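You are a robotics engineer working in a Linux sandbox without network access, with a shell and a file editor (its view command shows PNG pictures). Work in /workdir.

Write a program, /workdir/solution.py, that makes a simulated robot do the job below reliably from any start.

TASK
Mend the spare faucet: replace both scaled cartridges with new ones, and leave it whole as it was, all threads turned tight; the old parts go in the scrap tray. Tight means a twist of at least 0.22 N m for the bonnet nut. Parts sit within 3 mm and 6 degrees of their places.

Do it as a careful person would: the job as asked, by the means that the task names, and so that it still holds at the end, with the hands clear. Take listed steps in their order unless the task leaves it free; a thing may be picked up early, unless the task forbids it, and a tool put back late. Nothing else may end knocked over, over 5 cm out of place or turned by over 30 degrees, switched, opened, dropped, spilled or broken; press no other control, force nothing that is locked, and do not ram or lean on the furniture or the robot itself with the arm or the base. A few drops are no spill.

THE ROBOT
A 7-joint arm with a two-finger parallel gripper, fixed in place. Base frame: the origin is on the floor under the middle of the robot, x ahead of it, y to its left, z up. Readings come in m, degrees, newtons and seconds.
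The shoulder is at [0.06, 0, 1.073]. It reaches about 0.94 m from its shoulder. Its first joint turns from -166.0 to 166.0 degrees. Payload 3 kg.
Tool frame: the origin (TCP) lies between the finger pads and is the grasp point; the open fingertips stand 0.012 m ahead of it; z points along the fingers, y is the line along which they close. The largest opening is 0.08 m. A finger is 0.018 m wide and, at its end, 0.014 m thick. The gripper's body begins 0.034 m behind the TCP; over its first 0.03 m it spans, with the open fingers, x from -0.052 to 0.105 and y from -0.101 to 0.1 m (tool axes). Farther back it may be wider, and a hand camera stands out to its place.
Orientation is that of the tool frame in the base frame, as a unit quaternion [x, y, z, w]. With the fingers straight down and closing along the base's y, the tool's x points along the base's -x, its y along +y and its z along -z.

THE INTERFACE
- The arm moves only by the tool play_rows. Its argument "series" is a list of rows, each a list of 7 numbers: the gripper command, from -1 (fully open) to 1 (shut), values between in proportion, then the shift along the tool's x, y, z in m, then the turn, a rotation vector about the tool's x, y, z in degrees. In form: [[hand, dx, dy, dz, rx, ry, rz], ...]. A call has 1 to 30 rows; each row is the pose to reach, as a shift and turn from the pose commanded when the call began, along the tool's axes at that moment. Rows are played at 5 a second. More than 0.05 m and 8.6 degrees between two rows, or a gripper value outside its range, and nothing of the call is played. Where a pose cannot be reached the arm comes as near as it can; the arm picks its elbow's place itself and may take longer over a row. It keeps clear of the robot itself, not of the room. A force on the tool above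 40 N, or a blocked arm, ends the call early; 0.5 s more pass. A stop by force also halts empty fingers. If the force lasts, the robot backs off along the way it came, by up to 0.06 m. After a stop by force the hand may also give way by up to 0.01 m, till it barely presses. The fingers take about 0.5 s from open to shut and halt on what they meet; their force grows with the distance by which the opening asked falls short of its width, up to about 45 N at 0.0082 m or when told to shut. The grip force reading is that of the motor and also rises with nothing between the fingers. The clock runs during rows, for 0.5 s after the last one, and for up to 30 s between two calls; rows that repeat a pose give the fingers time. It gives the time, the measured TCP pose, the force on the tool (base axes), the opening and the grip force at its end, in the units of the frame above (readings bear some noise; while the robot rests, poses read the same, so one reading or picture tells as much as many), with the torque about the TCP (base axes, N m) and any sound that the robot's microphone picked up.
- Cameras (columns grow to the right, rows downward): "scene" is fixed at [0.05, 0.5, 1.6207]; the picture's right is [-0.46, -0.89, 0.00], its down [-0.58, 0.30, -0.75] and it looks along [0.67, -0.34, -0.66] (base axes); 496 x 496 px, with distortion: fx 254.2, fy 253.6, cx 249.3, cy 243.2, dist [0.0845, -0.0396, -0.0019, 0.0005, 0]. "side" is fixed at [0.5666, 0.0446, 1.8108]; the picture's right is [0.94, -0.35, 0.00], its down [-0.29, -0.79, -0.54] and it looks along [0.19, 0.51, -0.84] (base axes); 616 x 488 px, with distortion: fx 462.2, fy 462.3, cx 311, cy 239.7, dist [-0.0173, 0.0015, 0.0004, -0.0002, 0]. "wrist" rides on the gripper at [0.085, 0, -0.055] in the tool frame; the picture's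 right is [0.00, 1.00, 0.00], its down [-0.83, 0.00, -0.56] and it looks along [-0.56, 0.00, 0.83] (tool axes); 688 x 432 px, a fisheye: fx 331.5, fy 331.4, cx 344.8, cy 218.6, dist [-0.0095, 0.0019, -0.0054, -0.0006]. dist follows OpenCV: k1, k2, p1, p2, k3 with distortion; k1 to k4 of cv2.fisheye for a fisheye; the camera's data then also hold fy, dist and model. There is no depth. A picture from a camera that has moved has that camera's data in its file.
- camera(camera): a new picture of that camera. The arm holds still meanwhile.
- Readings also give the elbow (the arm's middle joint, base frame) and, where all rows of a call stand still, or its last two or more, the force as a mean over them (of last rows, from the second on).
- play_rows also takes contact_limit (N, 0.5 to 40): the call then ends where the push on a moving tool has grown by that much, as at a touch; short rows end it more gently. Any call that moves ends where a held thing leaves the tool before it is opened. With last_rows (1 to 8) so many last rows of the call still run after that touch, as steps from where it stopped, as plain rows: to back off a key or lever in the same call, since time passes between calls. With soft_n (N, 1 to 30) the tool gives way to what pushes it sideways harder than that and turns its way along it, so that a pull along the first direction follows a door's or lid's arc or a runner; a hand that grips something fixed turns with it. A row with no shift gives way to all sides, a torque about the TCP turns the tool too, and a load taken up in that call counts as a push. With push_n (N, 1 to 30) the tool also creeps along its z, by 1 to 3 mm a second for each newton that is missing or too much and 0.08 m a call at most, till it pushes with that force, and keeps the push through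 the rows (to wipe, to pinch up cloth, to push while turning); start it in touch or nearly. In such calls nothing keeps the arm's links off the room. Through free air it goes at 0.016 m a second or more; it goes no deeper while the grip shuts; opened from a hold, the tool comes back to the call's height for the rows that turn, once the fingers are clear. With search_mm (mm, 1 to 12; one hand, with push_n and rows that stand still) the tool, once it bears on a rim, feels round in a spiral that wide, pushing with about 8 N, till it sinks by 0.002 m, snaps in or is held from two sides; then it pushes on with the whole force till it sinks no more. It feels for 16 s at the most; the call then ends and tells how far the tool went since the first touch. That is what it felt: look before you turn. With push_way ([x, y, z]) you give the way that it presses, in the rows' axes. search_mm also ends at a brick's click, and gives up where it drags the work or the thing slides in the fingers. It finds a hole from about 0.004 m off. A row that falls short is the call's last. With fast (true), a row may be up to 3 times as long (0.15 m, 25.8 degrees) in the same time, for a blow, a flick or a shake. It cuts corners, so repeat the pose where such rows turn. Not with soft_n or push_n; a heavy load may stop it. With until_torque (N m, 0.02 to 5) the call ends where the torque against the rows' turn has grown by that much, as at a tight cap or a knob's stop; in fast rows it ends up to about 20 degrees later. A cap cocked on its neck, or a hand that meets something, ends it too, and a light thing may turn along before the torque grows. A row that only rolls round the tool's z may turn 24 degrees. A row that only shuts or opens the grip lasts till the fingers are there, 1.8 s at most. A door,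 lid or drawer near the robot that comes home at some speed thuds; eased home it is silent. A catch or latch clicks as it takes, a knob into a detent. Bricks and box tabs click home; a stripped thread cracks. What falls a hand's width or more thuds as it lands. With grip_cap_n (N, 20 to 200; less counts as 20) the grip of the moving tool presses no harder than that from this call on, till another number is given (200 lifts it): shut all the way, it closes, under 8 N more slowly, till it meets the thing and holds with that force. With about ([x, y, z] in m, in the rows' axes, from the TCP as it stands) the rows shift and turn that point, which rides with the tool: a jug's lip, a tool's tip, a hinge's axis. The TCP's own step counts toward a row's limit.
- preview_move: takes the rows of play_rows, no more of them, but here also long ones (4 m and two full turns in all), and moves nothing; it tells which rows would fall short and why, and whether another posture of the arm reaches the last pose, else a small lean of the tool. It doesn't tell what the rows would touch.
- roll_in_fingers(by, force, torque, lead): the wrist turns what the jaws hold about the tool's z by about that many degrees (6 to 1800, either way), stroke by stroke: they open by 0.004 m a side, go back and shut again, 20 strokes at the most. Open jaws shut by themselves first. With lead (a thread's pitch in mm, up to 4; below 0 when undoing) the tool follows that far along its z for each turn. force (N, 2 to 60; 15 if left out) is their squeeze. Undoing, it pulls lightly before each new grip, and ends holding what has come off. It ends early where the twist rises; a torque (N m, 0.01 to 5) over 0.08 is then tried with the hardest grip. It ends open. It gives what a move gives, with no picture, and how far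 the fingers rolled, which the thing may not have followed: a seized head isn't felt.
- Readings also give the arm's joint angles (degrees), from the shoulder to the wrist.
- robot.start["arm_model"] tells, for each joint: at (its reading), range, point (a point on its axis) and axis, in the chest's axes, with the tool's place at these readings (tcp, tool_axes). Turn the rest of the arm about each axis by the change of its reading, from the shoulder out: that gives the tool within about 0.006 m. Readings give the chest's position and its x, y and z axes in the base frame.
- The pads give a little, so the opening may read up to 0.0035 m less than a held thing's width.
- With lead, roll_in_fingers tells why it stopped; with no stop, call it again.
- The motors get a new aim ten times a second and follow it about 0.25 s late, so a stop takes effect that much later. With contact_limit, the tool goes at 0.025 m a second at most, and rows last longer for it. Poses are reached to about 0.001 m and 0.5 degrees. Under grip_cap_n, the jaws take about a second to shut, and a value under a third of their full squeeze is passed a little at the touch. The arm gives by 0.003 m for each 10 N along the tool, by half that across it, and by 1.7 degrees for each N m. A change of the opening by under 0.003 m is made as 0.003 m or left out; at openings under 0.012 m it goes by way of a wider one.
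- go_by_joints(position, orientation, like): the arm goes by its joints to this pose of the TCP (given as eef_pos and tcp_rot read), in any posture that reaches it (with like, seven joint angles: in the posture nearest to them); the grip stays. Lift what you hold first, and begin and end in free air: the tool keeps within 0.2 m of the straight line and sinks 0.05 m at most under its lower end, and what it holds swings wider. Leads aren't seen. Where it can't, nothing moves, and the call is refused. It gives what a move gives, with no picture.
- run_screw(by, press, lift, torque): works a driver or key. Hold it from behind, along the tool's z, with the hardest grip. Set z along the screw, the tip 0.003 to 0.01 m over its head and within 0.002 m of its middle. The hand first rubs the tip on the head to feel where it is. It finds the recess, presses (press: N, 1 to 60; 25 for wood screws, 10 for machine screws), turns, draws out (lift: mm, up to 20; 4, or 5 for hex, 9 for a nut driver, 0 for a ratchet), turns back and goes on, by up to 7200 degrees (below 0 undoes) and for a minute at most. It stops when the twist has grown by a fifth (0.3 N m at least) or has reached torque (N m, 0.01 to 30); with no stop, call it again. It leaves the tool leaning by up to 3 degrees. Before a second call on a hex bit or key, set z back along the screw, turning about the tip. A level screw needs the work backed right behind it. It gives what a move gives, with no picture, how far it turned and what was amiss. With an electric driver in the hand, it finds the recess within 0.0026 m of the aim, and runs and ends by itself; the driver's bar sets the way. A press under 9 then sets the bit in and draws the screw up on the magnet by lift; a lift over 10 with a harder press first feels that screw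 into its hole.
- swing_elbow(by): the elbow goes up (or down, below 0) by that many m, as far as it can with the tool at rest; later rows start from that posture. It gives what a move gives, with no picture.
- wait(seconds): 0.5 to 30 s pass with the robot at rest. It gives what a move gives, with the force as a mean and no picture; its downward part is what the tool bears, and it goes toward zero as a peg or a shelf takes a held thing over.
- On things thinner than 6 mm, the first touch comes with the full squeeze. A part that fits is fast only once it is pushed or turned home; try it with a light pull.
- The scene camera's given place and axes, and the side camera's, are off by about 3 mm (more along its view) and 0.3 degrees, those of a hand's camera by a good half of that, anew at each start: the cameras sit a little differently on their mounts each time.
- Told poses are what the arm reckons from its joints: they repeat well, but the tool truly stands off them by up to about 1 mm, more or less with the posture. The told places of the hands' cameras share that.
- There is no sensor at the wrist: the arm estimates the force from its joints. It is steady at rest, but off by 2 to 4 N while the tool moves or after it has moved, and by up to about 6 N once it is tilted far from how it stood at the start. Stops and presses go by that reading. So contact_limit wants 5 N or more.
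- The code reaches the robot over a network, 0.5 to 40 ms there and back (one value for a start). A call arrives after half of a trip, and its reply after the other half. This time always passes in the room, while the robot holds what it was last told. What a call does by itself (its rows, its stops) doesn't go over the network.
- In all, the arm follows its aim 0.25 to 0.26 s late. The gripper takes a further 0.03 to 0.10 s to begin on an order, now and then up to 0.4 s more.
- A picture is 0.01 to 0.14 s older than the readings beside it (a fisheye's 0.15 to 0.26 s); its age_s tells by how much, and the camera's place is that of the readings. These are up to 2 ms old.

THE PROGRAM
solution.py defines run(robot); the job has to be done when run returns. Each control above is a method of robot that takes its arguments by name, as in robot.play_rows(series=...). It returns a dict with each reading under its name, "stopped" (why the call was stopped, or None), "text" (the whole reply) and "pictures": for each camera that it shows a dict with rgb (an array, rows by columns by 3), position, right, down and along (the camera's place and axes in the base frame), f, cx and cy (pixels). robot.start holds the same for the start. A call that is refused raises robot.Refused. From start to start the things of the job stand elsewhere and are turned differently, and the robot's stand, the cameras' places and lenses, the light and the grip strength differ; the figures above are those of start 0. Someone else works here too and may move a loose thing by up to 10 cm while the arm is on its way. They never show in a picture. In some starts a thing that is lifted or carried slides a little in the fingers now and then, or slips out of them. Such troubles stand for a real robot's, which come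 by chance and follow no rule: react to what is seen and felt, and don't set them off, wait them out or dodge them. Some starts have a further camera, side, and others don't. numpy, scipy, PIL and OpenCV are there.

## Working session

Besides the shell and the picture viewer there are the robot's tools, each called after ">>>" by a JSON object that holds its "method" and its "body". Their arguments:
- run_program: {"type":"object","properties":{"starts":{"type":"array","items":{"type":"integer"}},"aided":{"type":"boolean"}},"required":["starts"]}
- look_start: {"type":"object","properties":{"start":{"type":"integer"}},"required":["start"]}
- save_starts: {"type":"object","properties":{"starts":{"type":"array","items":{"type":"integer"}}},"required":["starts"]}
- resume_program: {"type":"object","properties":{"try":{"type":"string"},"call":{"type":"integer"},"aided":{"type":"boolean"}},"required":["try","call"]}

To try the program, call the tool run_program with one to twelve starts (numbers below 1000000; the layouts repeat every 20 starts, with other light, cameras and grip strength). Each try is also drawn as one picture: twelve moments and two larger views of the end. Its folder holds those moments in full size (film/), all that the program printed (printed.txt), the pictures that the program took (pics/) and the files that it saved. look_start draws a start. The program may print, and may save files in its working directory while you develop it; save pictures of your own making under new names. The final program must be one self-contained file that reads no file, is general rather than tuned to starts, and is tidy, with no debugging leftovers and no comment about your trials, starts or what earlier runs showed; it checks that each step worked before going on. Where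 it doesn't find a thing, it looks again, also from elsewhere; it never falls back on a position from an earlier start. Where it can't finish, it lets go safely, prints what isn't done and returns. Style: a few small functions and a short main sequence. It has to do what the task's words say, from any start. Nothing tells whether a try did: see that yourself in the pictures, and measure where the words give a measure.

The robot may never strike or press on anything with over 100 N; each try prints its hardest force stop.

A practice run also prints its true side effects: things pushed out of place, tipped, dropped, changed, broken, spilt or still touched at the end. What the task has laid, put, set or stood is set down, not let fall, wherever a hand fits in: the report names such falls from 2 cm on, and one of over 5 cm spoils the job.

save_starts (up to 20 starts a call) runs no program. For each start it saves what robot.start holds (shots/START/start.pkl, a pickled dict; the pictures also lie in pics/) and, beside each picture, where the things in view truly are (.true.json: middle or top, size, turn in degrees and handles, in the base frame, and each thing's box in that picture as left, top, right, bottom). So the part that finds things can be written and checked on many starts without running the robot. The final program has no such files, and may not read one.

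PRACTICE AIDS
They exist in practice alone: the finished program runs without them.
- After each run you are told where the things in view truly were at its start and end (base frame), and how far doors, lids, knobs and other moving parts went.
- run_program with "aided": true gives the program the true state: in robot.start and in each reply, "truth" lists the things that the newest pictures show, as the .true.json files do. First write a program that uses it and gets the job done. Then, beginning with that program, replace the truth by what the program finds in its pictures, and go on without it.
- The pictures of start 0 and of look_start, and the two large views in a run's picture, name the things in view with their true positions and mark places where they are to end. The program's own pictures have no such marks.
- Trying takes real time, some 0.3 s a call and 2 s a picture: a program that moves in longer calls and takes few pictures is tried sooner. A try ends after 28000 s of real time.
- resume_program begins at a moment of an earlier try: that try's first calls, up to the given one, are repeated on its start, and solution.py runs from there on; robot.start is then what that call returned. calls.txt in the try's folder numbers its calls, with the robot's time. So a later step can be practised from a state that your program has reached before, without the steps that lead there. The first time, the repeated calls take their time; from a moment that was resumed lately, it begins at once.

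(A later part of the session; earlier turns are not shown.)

```bash
cd /workdir; cat src/g_survey.py src/h_fitter.py
```

```text
# --------------------------------------------------------------- the survey

# Along the faucet, behind it and above its knobs (m), and the yaw from square to it.
HIGH = 8
HIGH_VANTAGES = np.array([(a, -0.13 + 0.06 * (i % 2), 0.24, 0) for i, a in enumerate(np.linspace(-0.22, 0.13, HIGH))])
LOW_VANTAGES = np.array([(0.02, -0.02, 0.1, 0), (-0.1, -0.02, 0.1, 90), (-0.03, -0.02, 0.1, 180), (-0.03, -0.03, 0.1, 135)])


def first_sight(arm):
    """Roughly where the knobs are; looks from other places until they show."""
    views = [View(picture) for picture in arm.robot.start["pictures"].values()]
    for turn in (35, 10, 60, -20, -50, None):
        feet, match = find_knobs(views)
        if match > 0.4:
            return feet
        if turn is not None:
            arm.move(np.r_[SHOULDER - 0.45 * hand_axes(turn)[:, 0] + 0.17 * UP, turn, 0])
            views = [arm.look(), arm.look("scene")]
    raise Trouble("the faucet is nowhere to be seen")


def stations_for(feet, vantages):
    along = unit(feet[1] - feet[0])
    back = np.cross(along, UP)
    yaw = np.degrees(np.arctan2(back[1], back[0]))
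    return [within_reach(np.r_[feet.mean(0) + a * along + b * back + (KNOB_HEIGHT + height) * UP, yaw + turn, 0])
            for a, b, height, turn in vantages]


def look_from(arm, stations, move):
    """A picture from each station, reached by a given way of moving."""
    arm.grip(0.08)
    views = []
    for station in stations:
        move(station)
        views.append(arm.look())
    return views


def feel_top(arm, place, force=0):
    """Set the shut fingers on a place and press; gives the height at which they bear."""
    arm.grip(0)
    hover = np.r_[place + (FINGERTIP + 0.012) * UP, arm.yaw, 0]
    arm.settle(hover)
    touched = arm.go(hover - 0.032 * RISE, contact_limit=6)
    if touched and force:
        arm.press(0.012, force)
    height = arm.at[2] - FINGERTIP
    arm.move(hover + 0.005 * RISE)
    if not touched:
        raise Trouble("the fingers felt nothing where a part should be")
    return height


def survey(arm, feet, shift):
    """Calibrate the wrist camera on the knobs and chart the counter."""
    high = stations_for(feet, HIGH_VANTAGES + shift)
    views = look_from(arm, high, arm.move)
    feet, match = find_knobs(views[3:6])
    if match < 0.4:
        raise Trouble("the knobs are not to be seen from close by")
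    low = stations_for(feet, LOW_VANTAGES)
    views += look_from(arm, low, arm.move)
    _, feet = calibrate(views, feet)
    top = feet[0] + KNOB_HEIGHT * UP
    arm.move(np.r_[top + 0.04 * UP, arm.yaw, 0])
    arm.mount, feet = calibrate(views, feet, feel_top(arm, top) - KNOB_HEIGHT)
    say('mount', arm.mount * 1000, feet, match, terr(KNOBS[0], feet[0]), terr(KNOBS[1], feet[1]))
    bench = Bench(feet, np.array(high + low), views)
    globals()['KEEP'] = dict(mount=arm.mount, feet=feet, stations=bench.stations, clutter=bench.clutter.astype(np.float16), bare=bench.bare, tray=bench.tray, new=[p.foot for p in bench.parts[8:]], panel=bench.panel.__dict__)  # DBG
    return bench


def get_bearings(arm):
    """Survey the bench, from other places if something does not show."""
    feet = first_sight(arm)
    for shift in ((0, 0, 0, 0), (0, -0.04, 0.03, 0), (-0.03, 0.05, 0.02, 0)):
        try:
            return survey(arm, feet, shift)
        except Trouble as trouble:
            print(f"Looking again: {trouble}.")
            arm.move(np.r_[arm.at[:2], feet[0, 2] + 0.2, arm.yaw, 0])
    raise Trouble("the things of the job were not all found")


# ----------------------------------------------------------------- handling

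class Fitter:
    """Takes parts, carries them and puts them down or on."""

    def __init__(self, arm, bench):
        self.arm, self.bench, self.hold = arm, bench, None

    @property
    def carrying(self):
        return self.hold is not None and self.hold.part not in self.bench.parts and self.arm.width > 0.004

    def travel(self, pose):
        load = self.hold.points() if self.hold else np.zeros((0, 3))
        self.arm.move(*self.bench.route(self.arm.pose, within_reach(pose), self.arm.width, load))

    def hover_height(self, foot):
        return max(part.bar[3] for part in self.bench.stack(foot)) + HOVER

    def locate(self, part, view):
        """Correct the pose of a part and of those stacked with it; tells whether it was about right."""
        stack = self.bench.stack(part.foot)
        seen = stack[0] if part.shape.slender else part     # a cartridge can lean in its valve
        pose, match = fit(self.bench.look_of(seen), [view], seen.pose, 0.015)
        shift = pose - seen.pose
        say('see', seen.shape.name, pose, 'moved', shift[:2] * 1000, 'match', match, terr(part.shape, pose[:3]))
        if match < 0.18:
            raise Trouble(f"the {part.shape.name} is not where it was")
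        for other in stack:
            other.foot, other.heading = other.foot + shift[:3], other.heading + shift[3]
        return np.linalg.norm(shift[:2]) < 0.005 and abs(shift[3]) < 6

    def grasp(self, part, yaw=None):
        """Look at a part from close by, and shut the fingers on it."""
        arm, shape = self.arm, part.shape
        SPY.tag = 'grasp ' + shape.name  # DBG
        for _ in range(3):
            pose, room = self.bench.grip_for(part) if yaw is None else (np.r_[part.foot + shape.grip * MM * UP, yaw, 0], TIGHT)
            say('grip', shape.name, pose, room, 'part', part.pose)
            if not room:
                raise Trouble(f"the hand has no room at the {shape.name}")
            arm.grip(part.opening(pose[3]))
            self.travel(np.r_[pose[:2], self.hover_height(part.foot), pose[3:]])
            before = part.pose
            if self.locate(part, arm.look()):
                break
        pose = pose + part.pose - before
        arm.settle(np.r_[pose[:2], arm.at[2] - 0.008, pose[3:]])
        arm.go(np.r_[pose[:2], arm.at[2] - 0.004, pose[3:]], pose, contact_limit=8)
        if arm.at[2] > pose[2] + 0.003:
            raise Trouble(f"the fingers did not get down to the {shape.name}")
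        arm.grip(0)
        if not min(shape.width * MM, shape.length) - 0.004 < arm.width < part.opening(pose[3]) - 0.008:
            raise Trouble(f"the fingers missed the {shape.name}")
        self.hold, part.yaw = Hold(part, arm.pose), pose[3]

    def check_hold(self):
        """See that the part is still in the fingers, and how; gives the picture."""
        if not self.carrying:
            raise Trouble("the part slipped out of the fingers")
        view = self.arm.look()
        say('nominal', self.hold.middle * 1000, self.hold.lean, terr(self.hold.shape, self.arm.at + self.arm.axes @ self.hold.middle - self.hold.shape.length / 2 * UP))
        self.hold.correct(view, self.arm.pose)
        return view

    def unscrew(self, nut):
        """Undo the nut stroke by stroke, until it follows a light pull."""
        arm = self.arm
        yaw, angle = self.bench.stroke_for(nut.foot)
        say('stroke', yaw, angle)
        self.grasp(nut, yaw)
        SPY.tag = 'unscrew'  # DBG
        for turned in range(angle, 1800, angle):
            arm.roll(-angle, -angle * PITCH, step=7 if turned == angle else 22)
            if turned > THREAD - 80:
                height = arm.at[2]
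                arm.roll(0, -0.004)
                if arm.at[2] > height + 0.003:
                    return
                arm.roll(0, 0.004)
            arm.regrip(angle)
        raise Trouble("the nut does not come off")

    def work_loose(self, cartridge):
        """Twist a cartridge to and fro while drawing it up, so that its seals let go before the faucet lifts."""
        arm = self.arm
        yaw, angle = self.bench.stroke_for(cartridge.foot)
        self.grasp(cartridge, yaw)
        SPY.tag = 'loosen'  # DBG
        self.hold.doubtful = cartridge.shape is NEW     # it only comes out again if it went in askew
        clear, half = arm.at[2] + 0.019, min(angle / 2, 22)
        for _ in range(8):
            turns = np.array([half, 2 * half, half, 0] * 4)
            arm.move(np.r_[arm.at, yaw, 0])
            arm.play([[0, 0, 0, -0.0006 * i, 0, 0, -turn] for i, turn in enumerate(turns, 1)], contact_limit=10)
            if arm.at[2] > clear:
                return
        raise Trouble(f"the {cartridge.shape.name} is stuck")

    def take(self, part):
        """Get a part off its place and draw it straight up, clear of what it sat on."""
        arm, fitted = self.arm, self.bench.fitted(part)
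        if fitted and part.shape is NUT:
            self.unscrew(part)
        elif fitted and part.shape.slender:
            self.work_loose(part)
        else:
            self.grasp(part)
        SPY.tag = 'lift ' + part.shape.name  # DBG
        start = arm.pose
        if arm.go(start + 0.012 * RISE, contact_limit=35) or arm.reply["wrist_force"][2] < -10:
            arm.go(start, contact_limit=25)
            raise Trouble(f"the {part.shape.name} is stuck")
        self.bench.parts.remove(part)
        top = max([part.foot[2] + 0.018, *[other.bar[3] for other in self.bench.stack(part.foot)]])
        height = self.hold.over(np.r_[start[:2], top + 0.014, start[3:]])[2]
        arm.move(np.r_[start[:2], height, start[3:]], step=0.015)
        self.check_hold()

    def lower(self, spot, force):
        """Go down until the held part bears; gives how far it is above the spot."""
        arm, pose = self.arm, self.hold.over(spot)
        arm.settle(np.r_[pose[:2], arm.at[2] - 0.012, pose[3:]])
        for _ in range(3):
            before = arm.at[2]
            arm.go(np.r_[pose[:2], before - 0.004, pose[3:]], pose - 0.008 * RISE, contact_limit=force)
            if arm.at[2] < pose[2] + 0.003 or arm.at[2] > before - 0.001 or arm.reply["wrist_force"][2] > force / 2:
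                break
        say('gap', (arm.at - pose[:3]) * 1000)
        return arm.at[2] - pose[2]

    def release(self, foot, tilt=0):
        """Let the held part go, and draw the hand up off it."""
        arm, part = self.arm, self.hold.part
        arm.grip(self.hold.opening)
        part.turned += arm.yaw - part.yaw
        part.foot, part.heading, part.tilt = foot, arm.yaw + self.hold.swivel + 180 * (tilt > 0), abs(tilt)
        self.hold, part.yaw, part.missed = None, arm.yaw, ()
        self.bench.parts.append(part)
        arm.move(np.r_[arm.at[:2], self.hover_height(foot), arm.yaw, arm.lean], step=0.015)

    def set_down(self, free, near):
        """Set the held part on a free place; tries elsewhere if something is in the way."""
        hold = self.hold
        SPY.tag = 'set ' + hold.shape.name  # DBG
        for _ in range(4):
            spot = self.bench.spot_for(hold, free, near, self.arm.yaw)
            self.travel(hold.over(spot) + (HOVER + 0.005) * RISE)
            self.check_hold()
            tilt, spot[4], _ = hold.setting()
            if abs(self.lower(spot, 5)) < 0.006:
                return self.release(spot[:3], tilt)
            self.arm.move(hold.over(spot) + 0.06 * RISE)
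            free = free & (np.linalg.norm(PLACES - spot[:2], axis=2) > 0.025)
        raise Trouble(f"the {hold.shape.name} does not get down to the counter")

    def park(self, valve):
        self.set_down(self.bench.free(), np.r_[valve.foot[:2], self.bench.floor])

    def right(self, valve, suits):
        """Set the held part down and take it again, until it is upright at a lean of the hand that suits."""
        part = self.hold.part
        for _ in range(5):
            if not self.hold.doubtful and suits(self.hold.lean):
                return
            self.park(valve)
            self.take(part)
        raise Trouble(f"the {part.shape.name} does not come upright")

    def scrap(self, valve):
        """Stand the held part in the tray, after a look at where that is now."""
        def tray():
            inside = (depth_inside(bench.tray) > 0.006) & (relief([part.bar for part in bench.parts]) == 0)
            return inside, np.r_[PLACES[bench.tray].mean(0), bench.floor + 0.004]
        bench = self.bench
        self.right(valve, lambda lean: abs(lean) < 17)
        SPY.tag = 'tray'  # DBG
        self.travel(self.hold.over(bench.spot_for(self.hold, *tray(), self.arm.yaw)) + 0.085 * RISE)
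        bench.tray = tray_chart([self.check_hold()], bench.floor)
        say('tray', tray()[1], bench.tray.sum() * CELL ** 2, [t['centre'] for t in true('scrap')])
        self.set_down(*tray())

    def seat_on(self, valve):
        return np.r_[valve.foot[:2], self.bench.floor + self.hold.shape.seat * MM]

    def offer(self, valve, yaw, force, play):
        """Bring the held part over a valve and lower it on, until it is within some play of its seat."""
        arm, hold = self.arm, self.hold
        SPY.tag = 'offer ' + hold.shape.name  # DBG
        for nudge in (0, 0, 0.002, -0.002):
            for _ in range(3):
                self.travel(hold.over(np.r_[valve.foot[:2], self.hover_height(valve.foot), yaw, hold.lean]))
                if self.locate(self.bench.stack(valve.foot)[-1], self.check_hold()):
                    break
            if hold.doubtful:
                raise Trouble(f"the {hold.shape.name} has slid in the fingers")
            spot = np.r_[self.seat_on(valve) + nudge * hand_axes(yaw)[:, 0], yaw, hold.lean]
            if play < self.lower(spot, force) < 0.014 and abs(hold.lean) < 2:
                arm.feel_in()
                say('felt', (arm.pose - hold.over(spot))[:3] * 1000)
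            if arm.at[2] - hold.over(spot)[2] < play:
                return
            arm.move(np.r_[arm.at[:2], hold.over(spot)[2] + 0.05, arm.yaw, arm.lean])
        raise Trouble(f"the {hold.shape.name} does not go on")

    def push_on(self, valve):
        """Set the held part on a valve, turned as it was at the start, and press it home with the fingertips."""
        def grip(lean):
            return self.bench.grip_for(Part(shape, self.seat_on(valve), yaw=part.yaw - part.turned), [lean])
        arm, part, shape = self.arm, self.hold.part, self.hold.shape
        self.right(valve, lambda lean: abs(lean) < 2 or abs(lean) < 32 and grip(lean)[1] >= FAIR)
        pose, _ = grip(self.hold.lean)
        self.offer(valve, pose[3], 8, 0.0195 if shape is NEW else 0.004)
        SPY.tag = 'push'  # DBG
        if shape is NEW:
            arm.press(arm.at[2] - self.hold.over(np.r_[self.seat_on(valve), pose[3:]])[2], 22)
        self.release(self.seat_on(valve))
        if shape is SLEEVE:
            return
        if abs(arm.lean) > 2:
            self.travel(np.r_[part.foot[:2], self.hover_height(part.foot), self.bench.grip_for(part, [0])[0][3:]])
        top = part.foot + (shape.length + (-0.0005 if shape is NEW else 0.0022)) * UP
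        for force in (30, 33):
            proud = feel_top(arm, top, force) - top[2]
            say('top', shape.name, proud)
            if -0.003 < proud < 0.0015:
                return
        part.foot = part.foot + max(proud, 0) * UP
        raise Trouble(f"the {shape.name} is not home")

    def wind_up(self, idle, last_yaw):
        """Turn on in small steps, past a corner of the nut if the fingers slip; tells whether it bore the full twist."""
        arm, twists = self.arm, [0]
        while len(twists) < 18 and arm.yaw > last_yaw:
            arm.roll(2)
            twists.append(arm.reply["moment"][2] - idle)
            if np.mean(twists[-2:]) > FULL_TWIST or twists[-1] > 1.4 * FULL_TWIST:
                say('wind', idle, np.array(twists[1:]), 'tight')
                arm.roll(-1)
                return True
        say('wind', idle, np.array(twists[1:]))
        return False

    def screw_on(self, valve):
        """Set the held nut on its thread, run it down and tighten it."""
        arm = self.arm
        self.right(valve, lambda lean: abs(lean) < 2)
        yaw, angle = self.bench.stroke_for(valve.foot)
        self.offer(valve, yaw + angle, 6, 0.007)
        SPY.tag = 'screw'  # DBG
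        turned, tight, idle = 0, False, []
        while not tight and turned < 1800:
            if turned:
                arm.regrip(arm.yaw - yaw - angle)
            idle.append(arm.reply["moment"][2])
            start, near = arm.yaw, turned + angle > THREAD - 100
            turn = start - yaw - 8 * near
            stopped = arm.roll(turn, turn * PITCH, step=5 if near else 22, until_torque=0.25 if near else 0.45)
            tight = stopped and self.wind_up(np.median(idle), yaw)
            turned += max(start - arm.yaw, 1)
        say('turned', turned, arm.reply['moment'])
        self.release(self.seat_on(valve))
        if not tight or turned < THREAD - 360:
            raise Trouble("the nut did not run down its thread")

    # ------------------------------------------------------- after a trouble

    def let_go(self, valve):
        """Get the hand free: park what it carries, or open it and draw it up."""
        arm = self.arm
        if self.carrying:
            return self.park(valve)
        self.hold = None
        arm.grip(max(arm.opening, arm.width + GAPE))
        arm.move(arm.pose + 0.04 * RISE, step=0.015)

    def find(self, part, views, earlier, valve):
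        """Put a missing part on the chart where the pictures show it; tells whether they do."""
        bench = self.bench
        pose, match = bench.whereabouts(part, views, earlier, valve)
        if match < (0.35 if part.shape in TRIMS else 0.2):
            return False
        levels = np.array([bench.floor, bench.floor + HOLDER_FLOOR, bench.floor + part.shape.seat * MM, pose[2]])
        part.foot = np.r_[pose[:2], levels[(np.abs(levels - pose[2]) <= [0.004, 0.002, 0.002, 0]).argmax()]]
        part.heading, part.tilt = pose[3:]
        bench.parts.append(part)
        return True

    def recover(self, part, valve):
        """Get the hand free, look the bench over again and find the part, or its pieces."""
        arm, bench = self.arm, self.bench
        SPY.tag = 'recover'  # DBG
        toward = np.clip(arm.at - bench.stations[-1, :3], -0.1, 0.1) * [1, 1, 0]
        part.missed += (arm.yaw,) * (part in bench.parts)
        self.let_go(valve)
        missing = part.pieces or [part]
        views = look_from(arm, bench.stations, self.travel)
        bench.parts = [other for other in bench.parts if other not in missing]
        if not part.pieces and part.shape in TRIMS and not self.find(part, views, bench.views, valve):
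            missing = part.pieces = Part(SLEEVE, part.foot), Part(KNOBS[TRIMS.index(part.shape)], part.foot)
        missing = [lost for lost in missing if lost not in bench.parts and not self.find(lost, views, bench.views, valve)]
        if missing:
            some = np.flatnonzero(bench.room(bench.stations + upright(toward), 0.08, bench.parts) >= GOOD)
            more = look_from(arm, bench.stations[some] + upright(toward), self.travel)
            missing = [lost for lost in missing if not self.find(lost, more, [bench.views[i] for i in some], valve)]
        if missing:
            raise Trouble(f"the {missing[0].shape.name} is nowhere to be seen")
        bench.chart(views, surface_points(views[:HIGH]))

    def shift(self, part, put, valve):
        """Take a part and put it down or on; after a trouble, find it and try again."""
        for attempt in range(6):
            try:
                if attempt:
                    self.recover(part, valve)
                if part.pieces or part.shape is OLD and self.bench.tray[cells(part.foot)]:
                    break
                self.take(part)
                return put(valve)
            except Trouble as trouble:
                say('TROUBLE', SPY.tag, trouble)
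                print(f"Trouble with the {part.shape.name}: {trouble}.")
        else:
            raise Trouble(f"the {part.shape.name} could not be dealt with")
        for piece in part.pieces:
            self.shift(piece, put, valve)
```

```bash
cd /workdir; cat src/i_main.py src/dbg.py src/x_drop.py; cat kit.py ed.py lg.py; cat mock.py
```

```text
# ------------------------------------------------------------------ the job

def mend(fitter, valve):
    """Replace the cartridge of one valve, and put that side together again."""
    _, old, nut, trim = fitter.bench.stack(valve.foot)
    fitter.shift(trim, fitter.park, valve)
    fitter.shift(nut, fitter.park, valve)
    fitter.shift(old, fitter.scrap, valve)
    *in_the_way, new = fitter.bench.spares_to_take(valve)
    for spare in in_the_way:
        fitter.shift(spare, fitter.park, valve)
    fitter.shift(new, fitter.push_on, valve)
    fitter.shift(nut, fitter.screw_on, valve)
    fitter.shift(trim, fitter.push_on, valve)


def stand_clear(arm):
    """Set down whatever the fingers still hold, and draw the hand up."""
    if arm.opening == 0 and arm.width > 0.004:
        arm.go(arm.pose - 0.2 * RISE, contact_limit=6)
        arm.grip(arm.width + GAPE)
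    arm.go(arm.pose + 0.06 * RISE, contact_limit=10)


def run(robot):
    arm, undone = Arm(robot), ["cold", "hot"]
    try:
        fitter = Fitter(arm, get_bearings(arm))
        for valve in fitter.bench.valves[::-1]:
            mend(fitter, valve)
            undone.pop()
        print("Both cartridges are replaced.")
    except (Trouble, robot.Refused) as trouble:
        print(f"Not mended: the {' and the '.join(undone)} side, because {trouble}.")
    stand_clear(arm)


# ---- development harness
import pickle, time as _time, traceback
class Spy:
    def __init__(s, robot):
        s._r = robot; s.start = robot.start; s.Refused = robot.Refused; s.shots = []; s.tag = ''; s.truth = robot.start.get('truth', []); s.n = 0; s.last = robot.start
    def camera(s, camera):
        r = s._r.camera(camera=camera); s.n += 1; s.truth = r.get('truth', [])
        s.shots.append(dict(camera=camera, tag=s.tag, call=s.n, truth=s.truth, at=s.last['eef_pos'], rot=s.last['tcp_rot'], width=s.last['grip_width'], time=s.last['time']))
        return r
    def play_rows(s, **kw):
        r = s._r.play_rows(**kw); s.n += 1; s.last = r
        skip = ('stops so far','time','eef_pos','tcp_rot','wrist_force','moment','grip_width','gripper_force','joint','elbow','chest','mean force')
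        extra = ' | '.join(l for l in r['text'].split('\n') if not l.startswith(skip))
        extra = extra.replace("; the commanded pose now lies on the row's line, as far along as the tool got", '').replace('the force on the tool changed by as much as was asked', 'TOUCH')
        ax = Rotation.from_quat(r['tcp_rot']).as_matrix()
        s.log.write(f"{s.n} [{r['time']:.1f}] {s.tag} n={len(kw['series'])} { {k: v for k, v in kw.items() if k != 'series'} or ''} p={r['eef_pos']} yaw={np.degrees(np.arctan2(-ax[0,1], ax[1,1])):.1f} lean={np.degrees(np.arctan2(ax[2,0], -ax[2,2])):.1f} F={r['wrist_force']} Mz={r['moment'][2]} w={r['grip_width']} gf={r['gripper_force']} q4={r['joint angles'][3]} q7={r['joint angles'][6]} {extra}\n")
        return r
    def __getattr__(s, k):
        return getattr(s._r, k)
SPY = None
def say(*a):
    line = f"#{SPY.n} [{SPY.last['time']:.0f}] " + ' '.join(str(np.round(np.array(x, float), 4).tolist()) if isinstance(x, (np.ndarray, float, np.floating)) else str(x) for x in a)
    SPY.log.write('   ' + line + '\n'); SPY.log.flush()
def true(name):
    return [t for t in SPY.truth if name in t['name'] and 'centre' in t]
def terr(shape, foot):
    key = {'new cartridge': 'brass', 'valve body': 'XX'}.get(shape.name, shape.name)
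    if 'and sleeve' in key: key = key[:-11]; foot = foot + 0.045 * UP
    ts = true(key)
    if not ts: return ''
    h = .034 if 'knob' in key else shape.length
    t = min(ts, key=lambda t: np.linalg.norm(np.array(t['centre']) - foot))
    return f"ERR {np.round((foot + h / 2 * UP - t['centre']) * 1000, 1).tolist()} tilt {t.get('tilt')}"
_run = run
def run(robot):
    global SPY
    SPY = Spy(robot); SPY.log = open('log.txt', 'w'); t0 = _time.process_time()
    try: _run(SPY)
    except Exception: print(traceback.format_exc()[-420:]); SPY.log.write(traceback.format_exc())
    SPY.log.close(); pickle.dump(globals().get('KEEP'), open('keep.pkl', 'wb')); pickle.dump(SPY.shots, open('shots.pkl', 'wb')); print('cpu', round(_time.process_time() - t0))


# ---- practice only: let each part fall once, on one side
class Dropper(Spy):
    def __init__(s, robot):
        Spy.__init__(s, robot)
        s.rng = np.random.default_rng(int(np.asarray(robot.start['pictures']['scene']['rgb']).sum()))
        pick = lambda *a: a[s.rng.integers(len(a))]
        s.pending = DROPS(pick)
    def play_rows(s, **kw):
        rows = kw['series']; tag = next((t for t in s.pending if re.search(t, s.tag)), None)
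        if tag and len(kw) == 1 and len(rows) >= 7 and rows[0][0] == 1 and np.linalg.norm(rows[-1][1:3]) > 0.04 and s.last['grip_width'] > 0.004:
            s.pending.remove(tag); k = int(s.rng.integers(2, len(rows) - 1)); g = max(1 - (s.last['grip_width'] + 0.012) / 0.04, -1)
            rows = rows[:k] + [[g, *rows[k][1:]]] * 3 + [[1, *rows[k][1:]]] * 3
            r = dict(Spy.play_rows(s, series=rows)); r['text'] += ' left the tool'; say('DROPPED', tag, r['eef_pos']); return r
        return Spy.play_rows(s, **kw)
import re
DROPS = lambda pick: [pick('set .* sleeve', 'offer .* sleeve'), pick('set bonnet', 'offer bonnet'), 'tray', 'offer new']
Spy0, _mend, _shift = Spy, mend, Fitter.shift
def shift_on(self, part, put, valve):
    try: _shift(self, part, put, valve); say('SHIFTED', part.shape.name, put.__name__)
    except Trouble as t:
        say('GAVE UP', part.shape.name, put.__name__)
        if part.shape is NEW or put.__name__ in ('screw_on', 'push_on'): raise
Fitter.shift = shift_on
def mend(fitter, valve):
    _mend(fitter, valve); fitter.arm.look(); raise Trouble('one side is enough')
def run(robot):
    global SPY
    SPY = Dropper(robot); SPY.log = open('log.txt', 'w'); t0 = _time.process_time()
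    try: _run(SPY)
    except Exception: print(traceback.format_exc()[-420:]); SPY.log.write(traceback.format_exc())
    SPY.log.close(); pickle.dump(globals().get('KEEP'), open('keep.pkl', 'wb')); pickle.dump(SPY.shots, open('shots.pkl', 'wb')); print('cpu', round(_time.process_time() - t0))
from off import *
import re
exec(src('a_head','b_vision','c_arm','d_stereo','e_chart','f_bench','g_survey','h_fitter','i_main'))
from zoom import sheet
np.set_printoptions(suppress=True,linewidth=200,precision=3)
class SPY: tag=''
LOG=[]; LOUD=[False]
def say(*a):
    l=' '.join(str(np.round(x,3)) if isinstance(x,(np.ndarray,float,np.floating)) else str(x) for x in a); LOG.append(l)
    if LOUD[0]: print('   ',l)
terr=lambda *a:''; true=lambda n:[]
def bench(f):
    K=pickle.load(open(f,'rb')); b=Bench.__new__(Bench); feet=K['feet']; b.floor=feet[0,2]-KNOB.seat*MM
    b.parts=[Part(shape, np.r_[foot[:2], b.floor + shape.seat * MM]) for foot, trim in zip(feet, TRIMS) for shape in (BOSS, OLD, NUT, trim)]
    b.valves=[p for p in b.parts if p.shape is BOSS]
    away = depth_inside(relief(b.bars(b.parts)) == 0)
    b.around = (away < 0.3) & (np.linalg.norm(PLACES - SHOULDER[:2], axis=2) < 0.96)
    b.clutter=K['clutter'].astype(np.float32); b.bare=K['bare']; b.tray=K['tray']; b.parts+=[Part(NEW,f) for f in K['new']]
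    b.panel=Panel.__new__(Panel); b.panel.__dict__=K['panel']; b.K=K; return b
def views_of(d,pat=None):
    K=pickle.load(open(f'runs/{d}/keep.pkl','rb'))
    return [(s,View(load(s['file']),K['mount'])) for s in shots('runs/'+d) if s['camera']=='wrist' and (pat is None or re.search(pat,s['tag']))]
def draw(b,pts=None):
    h=b.heights(b.parts)-b.floor
    im=cv2.applyColorMap(np.uint8(np.clip(h/0.15,0,1)*255),cv2.COLORMAP_TURBO); im[(h<=0)]=(40,40,40); im[b.bare&(h<=0)]=(110,110,110)
    if b.tray is not None: im[b.tray&(h<0.03)]=(0,140,255)
    p=b.panel
    for u in np.linspace(0,p.LENGTH,30):
        for a in (0,0.2):
            i,j=cells(p.corner+u*p.up+a*p.across); im[i,j]=255
    if pts is not None:
        i,j=cells(pts); im[i,j]=(255,0,255)
    c=np.mean([v.foot for v in b.valves],0); i,j=cells(c)
    im=np.pad(im,((150,150),(150,150),(0,0)))[i+30:i+260,j:j+300][::-1,::-1]
    return cv2.resize(im,None,fx=2.5,fy=2.5,interpolation=cv2.INTER_NEAREST)
def zoom(v,c,shape=None,pose=None,half=0.03,size=350,txt=''):
    a=unit(c-v.eye); r=unit(np.cross(a,UP)); dn=np.cross(a,r); u=np.linspace(-half,half,size); P=c+u[None,:,None]*r+u[:,None,None]*dn
    im=cv2.remap(v.rgb[:,:,::-1],v.project(P).astype(np.float32),None,cv2.INTER_CUBIC); im=(255*(im.clip(0,255)/255.)**0.7).astype(np.uint8).copy()
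    if shape is not None:
        px,_,seen=outline(shape,v,np.array(pose,float)[None]); R=v.rays(px[0][seen[0]]); Q=v.eye+R*(((c-v.eye)@a)/(R@a))[:,None]-c
        for x,y in zip(Q@r,Q@dn): cv2.circle(im,(int((x+half)/2/half*size),int((y+half)/2/half*size)),1,(0,255,0),-1)
    cv2.putText(im,txt,(3,14),0,.5,(0,255,255),1)
    return im
def sub(f,a,b,n=1):
    s=open(f'/workdir/src/{f}.py').read(); assert a in s,(f,a); open(f'/workdir/src/{f}.py','w').write(s.replace(a,b,n))
def between(f,a,b,new):
    s=open(f'/workdir/src/{f}.py').read(); i=s.index(a); j=s.index(b,i) if b else len(s); open(f'/workdir/src/{f}.py','w').write(s[:i]+new+s[j:])
import sys,re
# lg.py dir [from to] : condensed log; with range prints all lines
d=sys.argv[1]; L=open(f'runs/{d}/log.txt').read().split('\n')
def num(l):
    m=re.match(r'\s*#?(\d+) ',l); return int(m.group(1)) if m else -1
def short(l):
    l=re.sub(r'stops so far[^|]*','',l); l=re.sub(r"\{'contact_limit': (\d+)\}",r'L\1',l); l=re.sub(r' q4=\S+ q7=\S+','',l); l=l.replace(', ',',').replace('stopped in row','stop').replace('knob and sleeve','trim').replace(' cartridge','').replace('tilt ','t')
    l=re.sub(r'(-?\d+\.\d\d)\d+(?=[,\]]| )',lambda m:m.group(0) if abs(float(m.group(0)))<1.3 and 'hang' not in l and 'nominal' not in l else m.group(1)[:-1],l)
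    return l.strip()[:190]
if len(sys.argv)>3:
    for l in L:
        if int(sys.argv[2])<=num(l)<=int(sys.argv[3]): print(short(l))
else:
    pat=sys.argv[2] if len(sys.argv)>2 else r'TROUBLE|SLID|left the|Error'
    for l in L:
        if re.search(pat,l): print(short(l))
# offline dry run of the plan on saved benches, with a kinematic robot
import kit
from kit import *
from multiprocessing import Pool
class MArm(Arm):
    def __init__(s,pose): s.opening=s.width=0.08; s.set(pose); s.reply=dict(wrist_force=[0,0,0],moment=[0,0,.7]); s.want=0.008
    def set(s,p): s.pose=np.array(p,float); s.at=s.pose[:3]; s.yaw,s.lean=s.pose[3:]; s.axes=hand_axes(s.yaw,s.lean)
    def go(s,*path,**k): s.set(within_reach(path[-1])); return False
    def grip(s,o): s.opening=o; s.width=o or s.want
    def look(s): return None
    def press(s,*a): pass
    def roll(s,*a,**k): pass
class MFit(Fitter):
    def locate(s,p,v): return True
    def check_hold(s): pass
    def grasp(s,part,yaw=None): s.arm.want=part.shape.width*MM; Fitter.grasp(s,part,yaw)
    def work_loose(s,c): s.grasp(c,s.bench.stroke_for(c.foot)[0])
    def lower(s,spot,force): s.arm.set(s.hold.over(spot)); return 0
    def unscrew(s,nut): y,a=s.bench.stroke_for(nut.foot); say('stroke',y,a); s.grasp(nut,y); s.arm.set(s.arm.pose+[0,0,0,a,0])
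    def screw_on(s,valve): y,a=s.bench.stroke_for(valve.foot); say('stroke',y,a); s.offer(valve,y+a,6,1); s.release(s.seat_on(valve))
    def recover(s,*a): raise RuntimeError(LOG[-1])
kit.feel_top=lambda arm,top,f=0: top[2]
def job(s):
    cv2.setNumThreads(1); LOG.clear(); b=bench(s if '/' in s else f'v/bench{s}.pkl'); kit.tray_chart=lambda *a:b.tray; t=time.time()
    f=MFit(MArm(np.r_[b.valves[0].foot[:2],1.02,170,0]),b)
    try:
        for v in b.valves[::-1]: mend(f,v)
    except (Trouble,RuntimeError) as e: LOG.append(f'FAIL {e}')
    open(f'v/mock{s.split("/")[-2] if "/" in s else s}.txt','w').write('\n'.join(LOG))
    return s,'%.0fs'%(time.time()-t),' | '.join(re.sub(r'\s+',' ',l).replace(' cartridge','').replace('grip ','') for l in LOG if re.search(r'grip new|FAIL|hazard|spot new|\] [01]$',l))
if __name__=='__main__':
    with Pool(2) as P:
        for r in P.imap(job,sys.argv[1:] or [str(i) for i in range(20)]): print(*r,flush=True)
```

```bash
cd /workdir; cp -r src src_037; cat t30.py; cat t38.py; grep -n "\.rgb\|\.smooth\|\.views" src/*.py | cut -c1-170; python3 lg.py 031_start101 'TROUBLE|SLID|left the|Error' | head; ls runs | tail -40 | tr '\n' ' '
```

```text
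from kit import *
LOUD[0]=True
d=sys.argv[1]; SV=views_of(d); V=[v for s,v in SV[:12]]; K=pickle.load(open(f'runs/{d}/keep.pkl','rb'))
t=time.time(); print(find_knobs(V[3:6]), time.time()-t)
b=Bench(K['feet'],stations_for(K['feet'],HIGH_VANTAGES),V); print(time.time()-t, K['new'])
from kit import *
d=sys.argv[1]; a,b=map(int,sys.argv[2:4]); ims=[]
for s,v in views_of(d):
    if a<=s['call']<=b and s['tag']!='recover':
        c=np.array(s['at'])+Rotation.from_quat(s['rot']).as_matrix()[:,2]*0.03
        T=[t for t in s['truth'] if 'centre' in t and re.search(sys.argv[4],t['name'])]; t=min(T,key=lambda t:np.linalg.norm(t['centre']-c)) if T else {}
        print(s['call'],s['tag'],s['at'],t.get('centre'),t.get('tilt'))
        ims.append(zoom(v,c,half=.065,size=380,txt=f"{s['call']} {s['tag']}"))
sheet(ims[:10],5)
src/b_vision.py:10:        self.rgb = np.asarray(picture["rgb"], np.float32)
src/b_vision.py:44:        return cv2.GaussianBlur(self.rgb, (0, 0), 0.8)
src/b_vision.py:48:        return np.log((self.smooth[..., ::2] + 2) / (self.smooth[..., 1:2] + 2))
src/b_vision.py:53:        image = cv2.GaussianBlur(np.sqrt(self.rgb / 255 + 0.02), (0, 0), 0.9)
src/b_vision.py:121:    changes = [np.log((read_core(shape, now, now.smooth, poses) + 25) / (read_core(shape, then, then.smooth, poses) + 25))
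src/b_vision.py:128:    mask = has_tint(view.chroma, tint) & (view.rgb.max(2) > 35)
src/d_stereo.py:13:    grey = np.log(view.read(view.rgb.mean(2), view.project(points)) + 8)
src/e_chart.py:36:    layers = view.read(np.dstack([np.log(view.rgb.mean(2) + 2), view.chroma]), view.project(points))
src/f_bench.py:164:        self.floor, self.stations, self.views = feet[0, 2] - KNOB.seat * MM, stations, views
src/h_fitter.py:301:        if not part.pieces and part.shape in TRIMS and not self.find(part, views, bench.views, valve):
src/h_fitter.py:303:        missing = [lost for lost in missing if lost not in bench.parts and not self.find(lost, views, bench.views, valve)]
src/h_fitter.py:307:            missing = [lost for lost in missing if not self.find(lost, more, [bench.views[i] for i in some], valve)]
#46 [100] TROUBLE the hot trim did not get down to the counter
029_start0 029_start1 029_start11 029_start12 029_start13 029_start2 030_start1 031_start100 031_start101 031_start102 031_start112 032_start112 033_start100 034_start200 034_start201 034_start203 034_start204 034_start205 034_start206 034_start207 034_start208 034_start209 034_start210 034_start211 034_start212 035_start204 036_start205 036_start208 037_start300 037_start301 037_start302 037_start303 037_start304 037_start305 037_start306 037_start307 037_start308 037_start309 037_start310 037_start311 
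```

```bash
cd /workdir; for d in runs/03[0-6]_*; do n=$(basename $d); [ -f $d/log.txt ] && { r=$(grep -c "" $d/log.txt); echo "$n lines=$r $(grep -E 'left the|SLID' $d/log.txt | sed -E 's/ n=.*(left the tool).*/ \1/' | cut -c1-70 | head -4 | tr '\n' ';')"; }; done | cut -c1-250
```

```text
030_start1 lines=28 
031_start100 lines=164 
031_start101 lines=49 
031_start102 lines=479 
031_start112 lines=345 
032_start112 lines=15 
033_start100 lines=0 
034_start200 lines=429    #99 [202] SLID;   #101 [211] SLID;   #179 [344] SLID;   #186 [356] SLID;
034_start201 lines=575    #172 [340] SLID;   #316 [623] SLID;   #400 [771] SLID;
034_start203 lines=445    #304 [583] SLID;
034_start204 lines=639    #97 [208] SLID;   #167 [333] SLID;   #174 [344] SLID;   #181 [354] SLID;
034_start205 lines=213    #105 [226] SLID;170 [350.4] offer bonnet nut left the tool;
034_start206 lines=541    #371 [689] SLID;
034_start207 lines=441    #96 [211] SLID;   #165 [330] SLID;   #300 [580] SLID;   #302 [588] SLID;
034_start208 lines=521    #171 [332] SLID;   #366 [652] SLID;
034_start209 lines=193    #97 [205] SLID;
034_start210 lines=694    #306 [597] SLID;   #377 [713] SLID;
034_start211 lines=158    #98 [203] SLID;
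034_start212 lines=421    #164 [318] SLID;   #166 [322] SLID;   #172 [332] SLID;   #177 [340] SLID;
035_start204 lines=1 
036_start205 lines=503 349 [699.2] offer bonnet nut left the tool;
036_start208 lines=778 
```

```bash
cd /workdir; python3 lg.py 031_start101 28 48 | cut -c1-200; echo; python3 lg.py 036_start205 338 352 | cut -c1-200; echo; cat slides.py | head -30
```

```text
28 [40.7]  n=3 L6 p=[0.5565,0.2829,0.9967] yaw=126.2 lean=0.3 F=[-0.1,-1.7,-1.2] Mz=-0.06 w=0.0 gf=28.7 stop 2: TOUCH
29 [41.6]  n=2  p=[0.5572,0.2825,1.0113] yaw=126.2 lean=-0.5 F=[-0.6,-1.5,-1.4] Mz=-0.2 w=0.0 gf=28.4
#29 [42] mount [0.9754,-0.0118,-2.5,2.1,-1.6,0.4761] [[0.5565,0.2828,0.9507],[0.5796,0.4309,0.9507]] ERR [-0.5,-0.2,-0.3] t0 ERR [-0.4,-1.1,-0.3] t0
#29 [42]s [0.5758,0.461,0.533,0.8578] [0.4352,0.5872,0.5955,0.8582] [0.0995,0.3353,0.083,0.8653] [0.0832,0.2855,0.0728,0.8619] [0.0675,0.292,0.1025,0.8619]
30 [72.8] grasp hot trim n=1  p=[0.5572,0.2826,1.0114] yaw=126.2 lean=-0.5 F=[-0.6,-1.6,-1.4] Mz=-0.19 w=0.0607 gf=0.0
#30 [73] grip hot trim [39.6,0.0] 4
31 [77.1] grasp hot trim n=13  p=[0.5799,0.4307,1.0098] yaw=39.8 lean=0.4 F=[-1.4,-2.3,-1.7] Mz=0.05 w=0.0607 gf=0.1
#32 [77] see hot trim [0.5797,0.4316,0.9057] moved [0.0625,0.75,0.0] match 0.6272 ERR [-0.3,-0.4,-0.3] t0
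33 [78.4] grasp hot trim n=2 L12 p=[0.5797,0.4321,1.0022] yaw=39.3 lean=-0.2 F=[-0.5,-1.8,0.1] Mz=-0.11 w=0.0607 gf=0.1
34 [79.3] grasp hot trim n=2 L12 p=[0.5789,0.4313,1.0013] yaw=39.9 lean=0.0 F=[-0.1,-1.3,0.2] Mz=-0.12 w=0.0607 gf=0.1
35 [82.4] grasp hot trim n=6 L8 p=[0.58,0.4317,0.9535] yaw=39.9 lean=-0.2 F=[1.1,-1.3,0.0] Mz=-0.09 w=0.0607 gf=0.0
36 [83.9] grasp hot trim n=1  p=[0.5799,0.4317,0.9536] yaw=39.9 lean=-0.2 F=[1.1,-1.3,0.0] Mz=-0.08 w=0.0464 gf=36.6
38 [85.4] lift hot trim n=2 L35 p=[0.5798,0.4315,0.9737] yaw=39.9 lean=-0.2 F=[-1.9,-0.8,-3.2] Mz=-0.03 w=0.0462 gf=37.1 heard: pop
39 [87.2] lift hot trim n=6  p=[0.5805,0.4319,1.0363] yaw=39.8 lean=0.0 F=[-1.7,-2.5,-2.7] Mz=0.02 w=0.0462 gf=36.4
#40 [87] nominal [0.3,-0.0,47.9] ERR [-0.6,-0.6,1.4] t1
#40 [87] spot hot trim [0.6825,0.3025,0.9072,39.7,-0.1859] room [3.0] spare 0.0197
41 [94.8] set hot trim n=15  p=[0.6815,0.3029,0.9398] yaw=39.8 lean=-0.2 F=[-0.1,-0.1,-2.0] Mz=0.07 w=0.0462 gf=36.8
#42 [95] nominal [0.3,-0.0,47.9] ERR [-0.8,-0.0,0.9] t0
43 [96.1] set hot trim n=2 L12 p=[0.6834,0.3028,0.9274] yaw=39.8 lean=-0.3 F=[0.3,-1.2,-0.5] Mz=0.0 w=0.0462 gf=36.5
44 [97.0] set hot trim n=2 L12 p=[0.6825,0.3032,0.9283] yaw=39.9 lean=-0.1 F=[0.1,-0.5,-0.1] Mz=0.0 w=0.0462 gf=37.0
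45 [98.7] set hot trim n=5 L5 p=[0.6834,0.3022,0.9223] yaw=39.3 lean=-0.3 F=[-0.4,-1.7,-0.4] Mz=-0.15 w=0.0462 gf=36.2 stop 4: TOUCH
46 [99.7] set hot trim n=5 L5 p=[0.6824,0.3031,0.9216] yaw=39.7 lean=-0.3 F=[0.6,-0.6,-0.8] Mz=-0.16 w=0.0462 gf=36.9 stop 2: TOUCH
#46 [100] gap [-0.2665,0.4614,14.0]
#46 [100] TROUBLE the hot trim did not get down to the counter
48 [100.7] after n=1  p=[0.6822,0.3035,0.922] yaw=39.7 lean=-0.3 F=[-2.0,-1.3,1.9] Mz=-0.18 w=0.0798 gf=0.0

338 [680.2] grasp bonnet nut n=1  p=[0.5146,0.3234,1.0024] yaw=47.8 lean=0.3 F=[0.7,1.6,1.2] Mz=-0.05 w=0.0476 gf=0.1
#338 [680] grip bonnet nut [0.6225,0.3175,0.886,169.9,0.0] 3
339 [686.5] grasp bonnet nut n=22  p=[0.5955,0.3197,0.9602] yaw=169.9 lean=-0.1 F=[-0.5,2.2,1.0] Mz=-0.1 w=0.0476 gf=0.0
340 [688.8] grasp bonnet nut n=9  p=[0.6225,0.3172,0.9149] yaw=169.9 lean=-0.0 F=[-0.2,0.1,0.9] Mz=-0.16 w=0.0476 gf=0.1
#341 [689] see bonnet nut [0.6219,0.3176,0.86,169.9,0.0] moved [-0.5625,0.0625] match 0.6641 ERR [-1.1,-0.4,0.5] t0
342 [690.0] grasp bonnet nut n=2 L12 p=[0.6224,0.3177,0.9067] yaw=169.9 lean=-0.0 F=[-0.2,1.1,0.0] Mz=-0.19 w=0.0476 gf=0.1
343 [691.0] grasp bonnet nut n=2 L12 p=[0.6224,0.3176,0.9067] yaw=169.9 lean=-0.0 F=[-0.1,1.1,0.2] Mz=-0.19 w=0.0476 gf=0.0
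344 [693.0] grasp bonnet nut n=5 L8 p=[0.6212,0.3169,0.886] yaw=169.9 lean=-0.0 F=[0.1,0.1,1.1] Mz=-0.19 w=0.0476 gf=0.0
345 [693.9] grasp bonnet nut n=1  p=[0.6213,0.3169,0.8861] yaw=169.9 lean=-0.1 F=[-0.1,0.4,1.7] Mz=-0.26 w=0.035 gf=35.0
346 [695.1] lift bonnet nut n=2 L35 p=[0.6211,0.3172,0.8984] yaw=169.9 lean=-0.1 F=[-1.0,2.0,-1.4] Mz=-0.24 w=0.035 gf=35.1
347 [696.3] lift bonnet nut n=3  p=[0.6215,0.3166,0.9179] yaw=169.9 lean=0.1 F=[0.5,1.1,-0.9] Mz=-0.29 w=0.035 gf=35.3
#348 [696] nominal [0.5,-0.0,12.5] -0.0 ERR [-0.9,-0.4,0.3] t0
#348 [696] hang bonnet nut [1.75,0.5,-1.75,0.5] 1.1 1.1028
349 [699.2] offer bonnet nut n=12  p=[0.525,0.323,1.0238] yaw=143.3 lean=0.1 F=[0.5,0.7,-0.6] Mz=-0.09 w=0.0 gf=24.6 stop 8: the held thing left the tool; the commanded pose is now the measu
#349 [699] TROUBLE offer bonnet nut the part slipped out of the fingers
350 [700.1] recover n=1  p=[0.5251,0.3229,1.0236] yaw=143.4 lean=0.1 F=[0.1,0.6,-0.6] Mz=-0.06 w=0.0129 gf=0.1
351 [701.5] recover n=4  p=[0.5247,0.3226,1.0634] yaw=143.4 lean=0.1 F=[0.5,0.2,0.9] Mz=-0.07 w=0.0129 gf=0.0
352 [703.0] recover n=1  p=[0.5247,0.3226,1.0634] yaw=143.4 lean=0.1 F=[0.4,0.1,0.8] Mz=-0.08 w=0.0798 gf=0.0

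import pickle,glob,numpy as np,os,sys
from scipy.spatial.transform import Rotation as R
for d in sorted(sum([glob.glob(f'/workdir/runs/{p}*') for p in sys.argv[1:]],[])):
    S=pickle.load(open(d+'/shots.pkl','rb')); out=[]; n=0
    for s in S:
        w=s['tag'].split(' ')
        if w[0] in('lift','set','offer'):
            key={'new':'brass','hot':'sleeve','cold':'sleeve'}.get(w[1],w[1]); n+=w[0]=='lift'
            c=[t for t in s['truth'] if 'centre' in t and key in t['name']]
            if not c: continue
            t=min(c,key=lambda t:np.linalg.norm(np.array(t['centre'])-s['at']))
            rel=(np.array(t['centre'])-s['at'])*1000; dz=-rel[2]-dict(brass=23,scaled=23,sleeve=25.5,bonnet=12.5)[key]
            if abs(dz)>2.5 or np.hypot(*rel[:2])>3 or t['tilt']>3: out.append(f"{s['call']}{w[0][0]}-{key[:3]}:xy{np.hypot(*rel[:2]):.0f},z{dz:.0f},t{t['tilt']}")
    print(os.path.basename(d)[9:],n,'lifts',' '.join(out))
```

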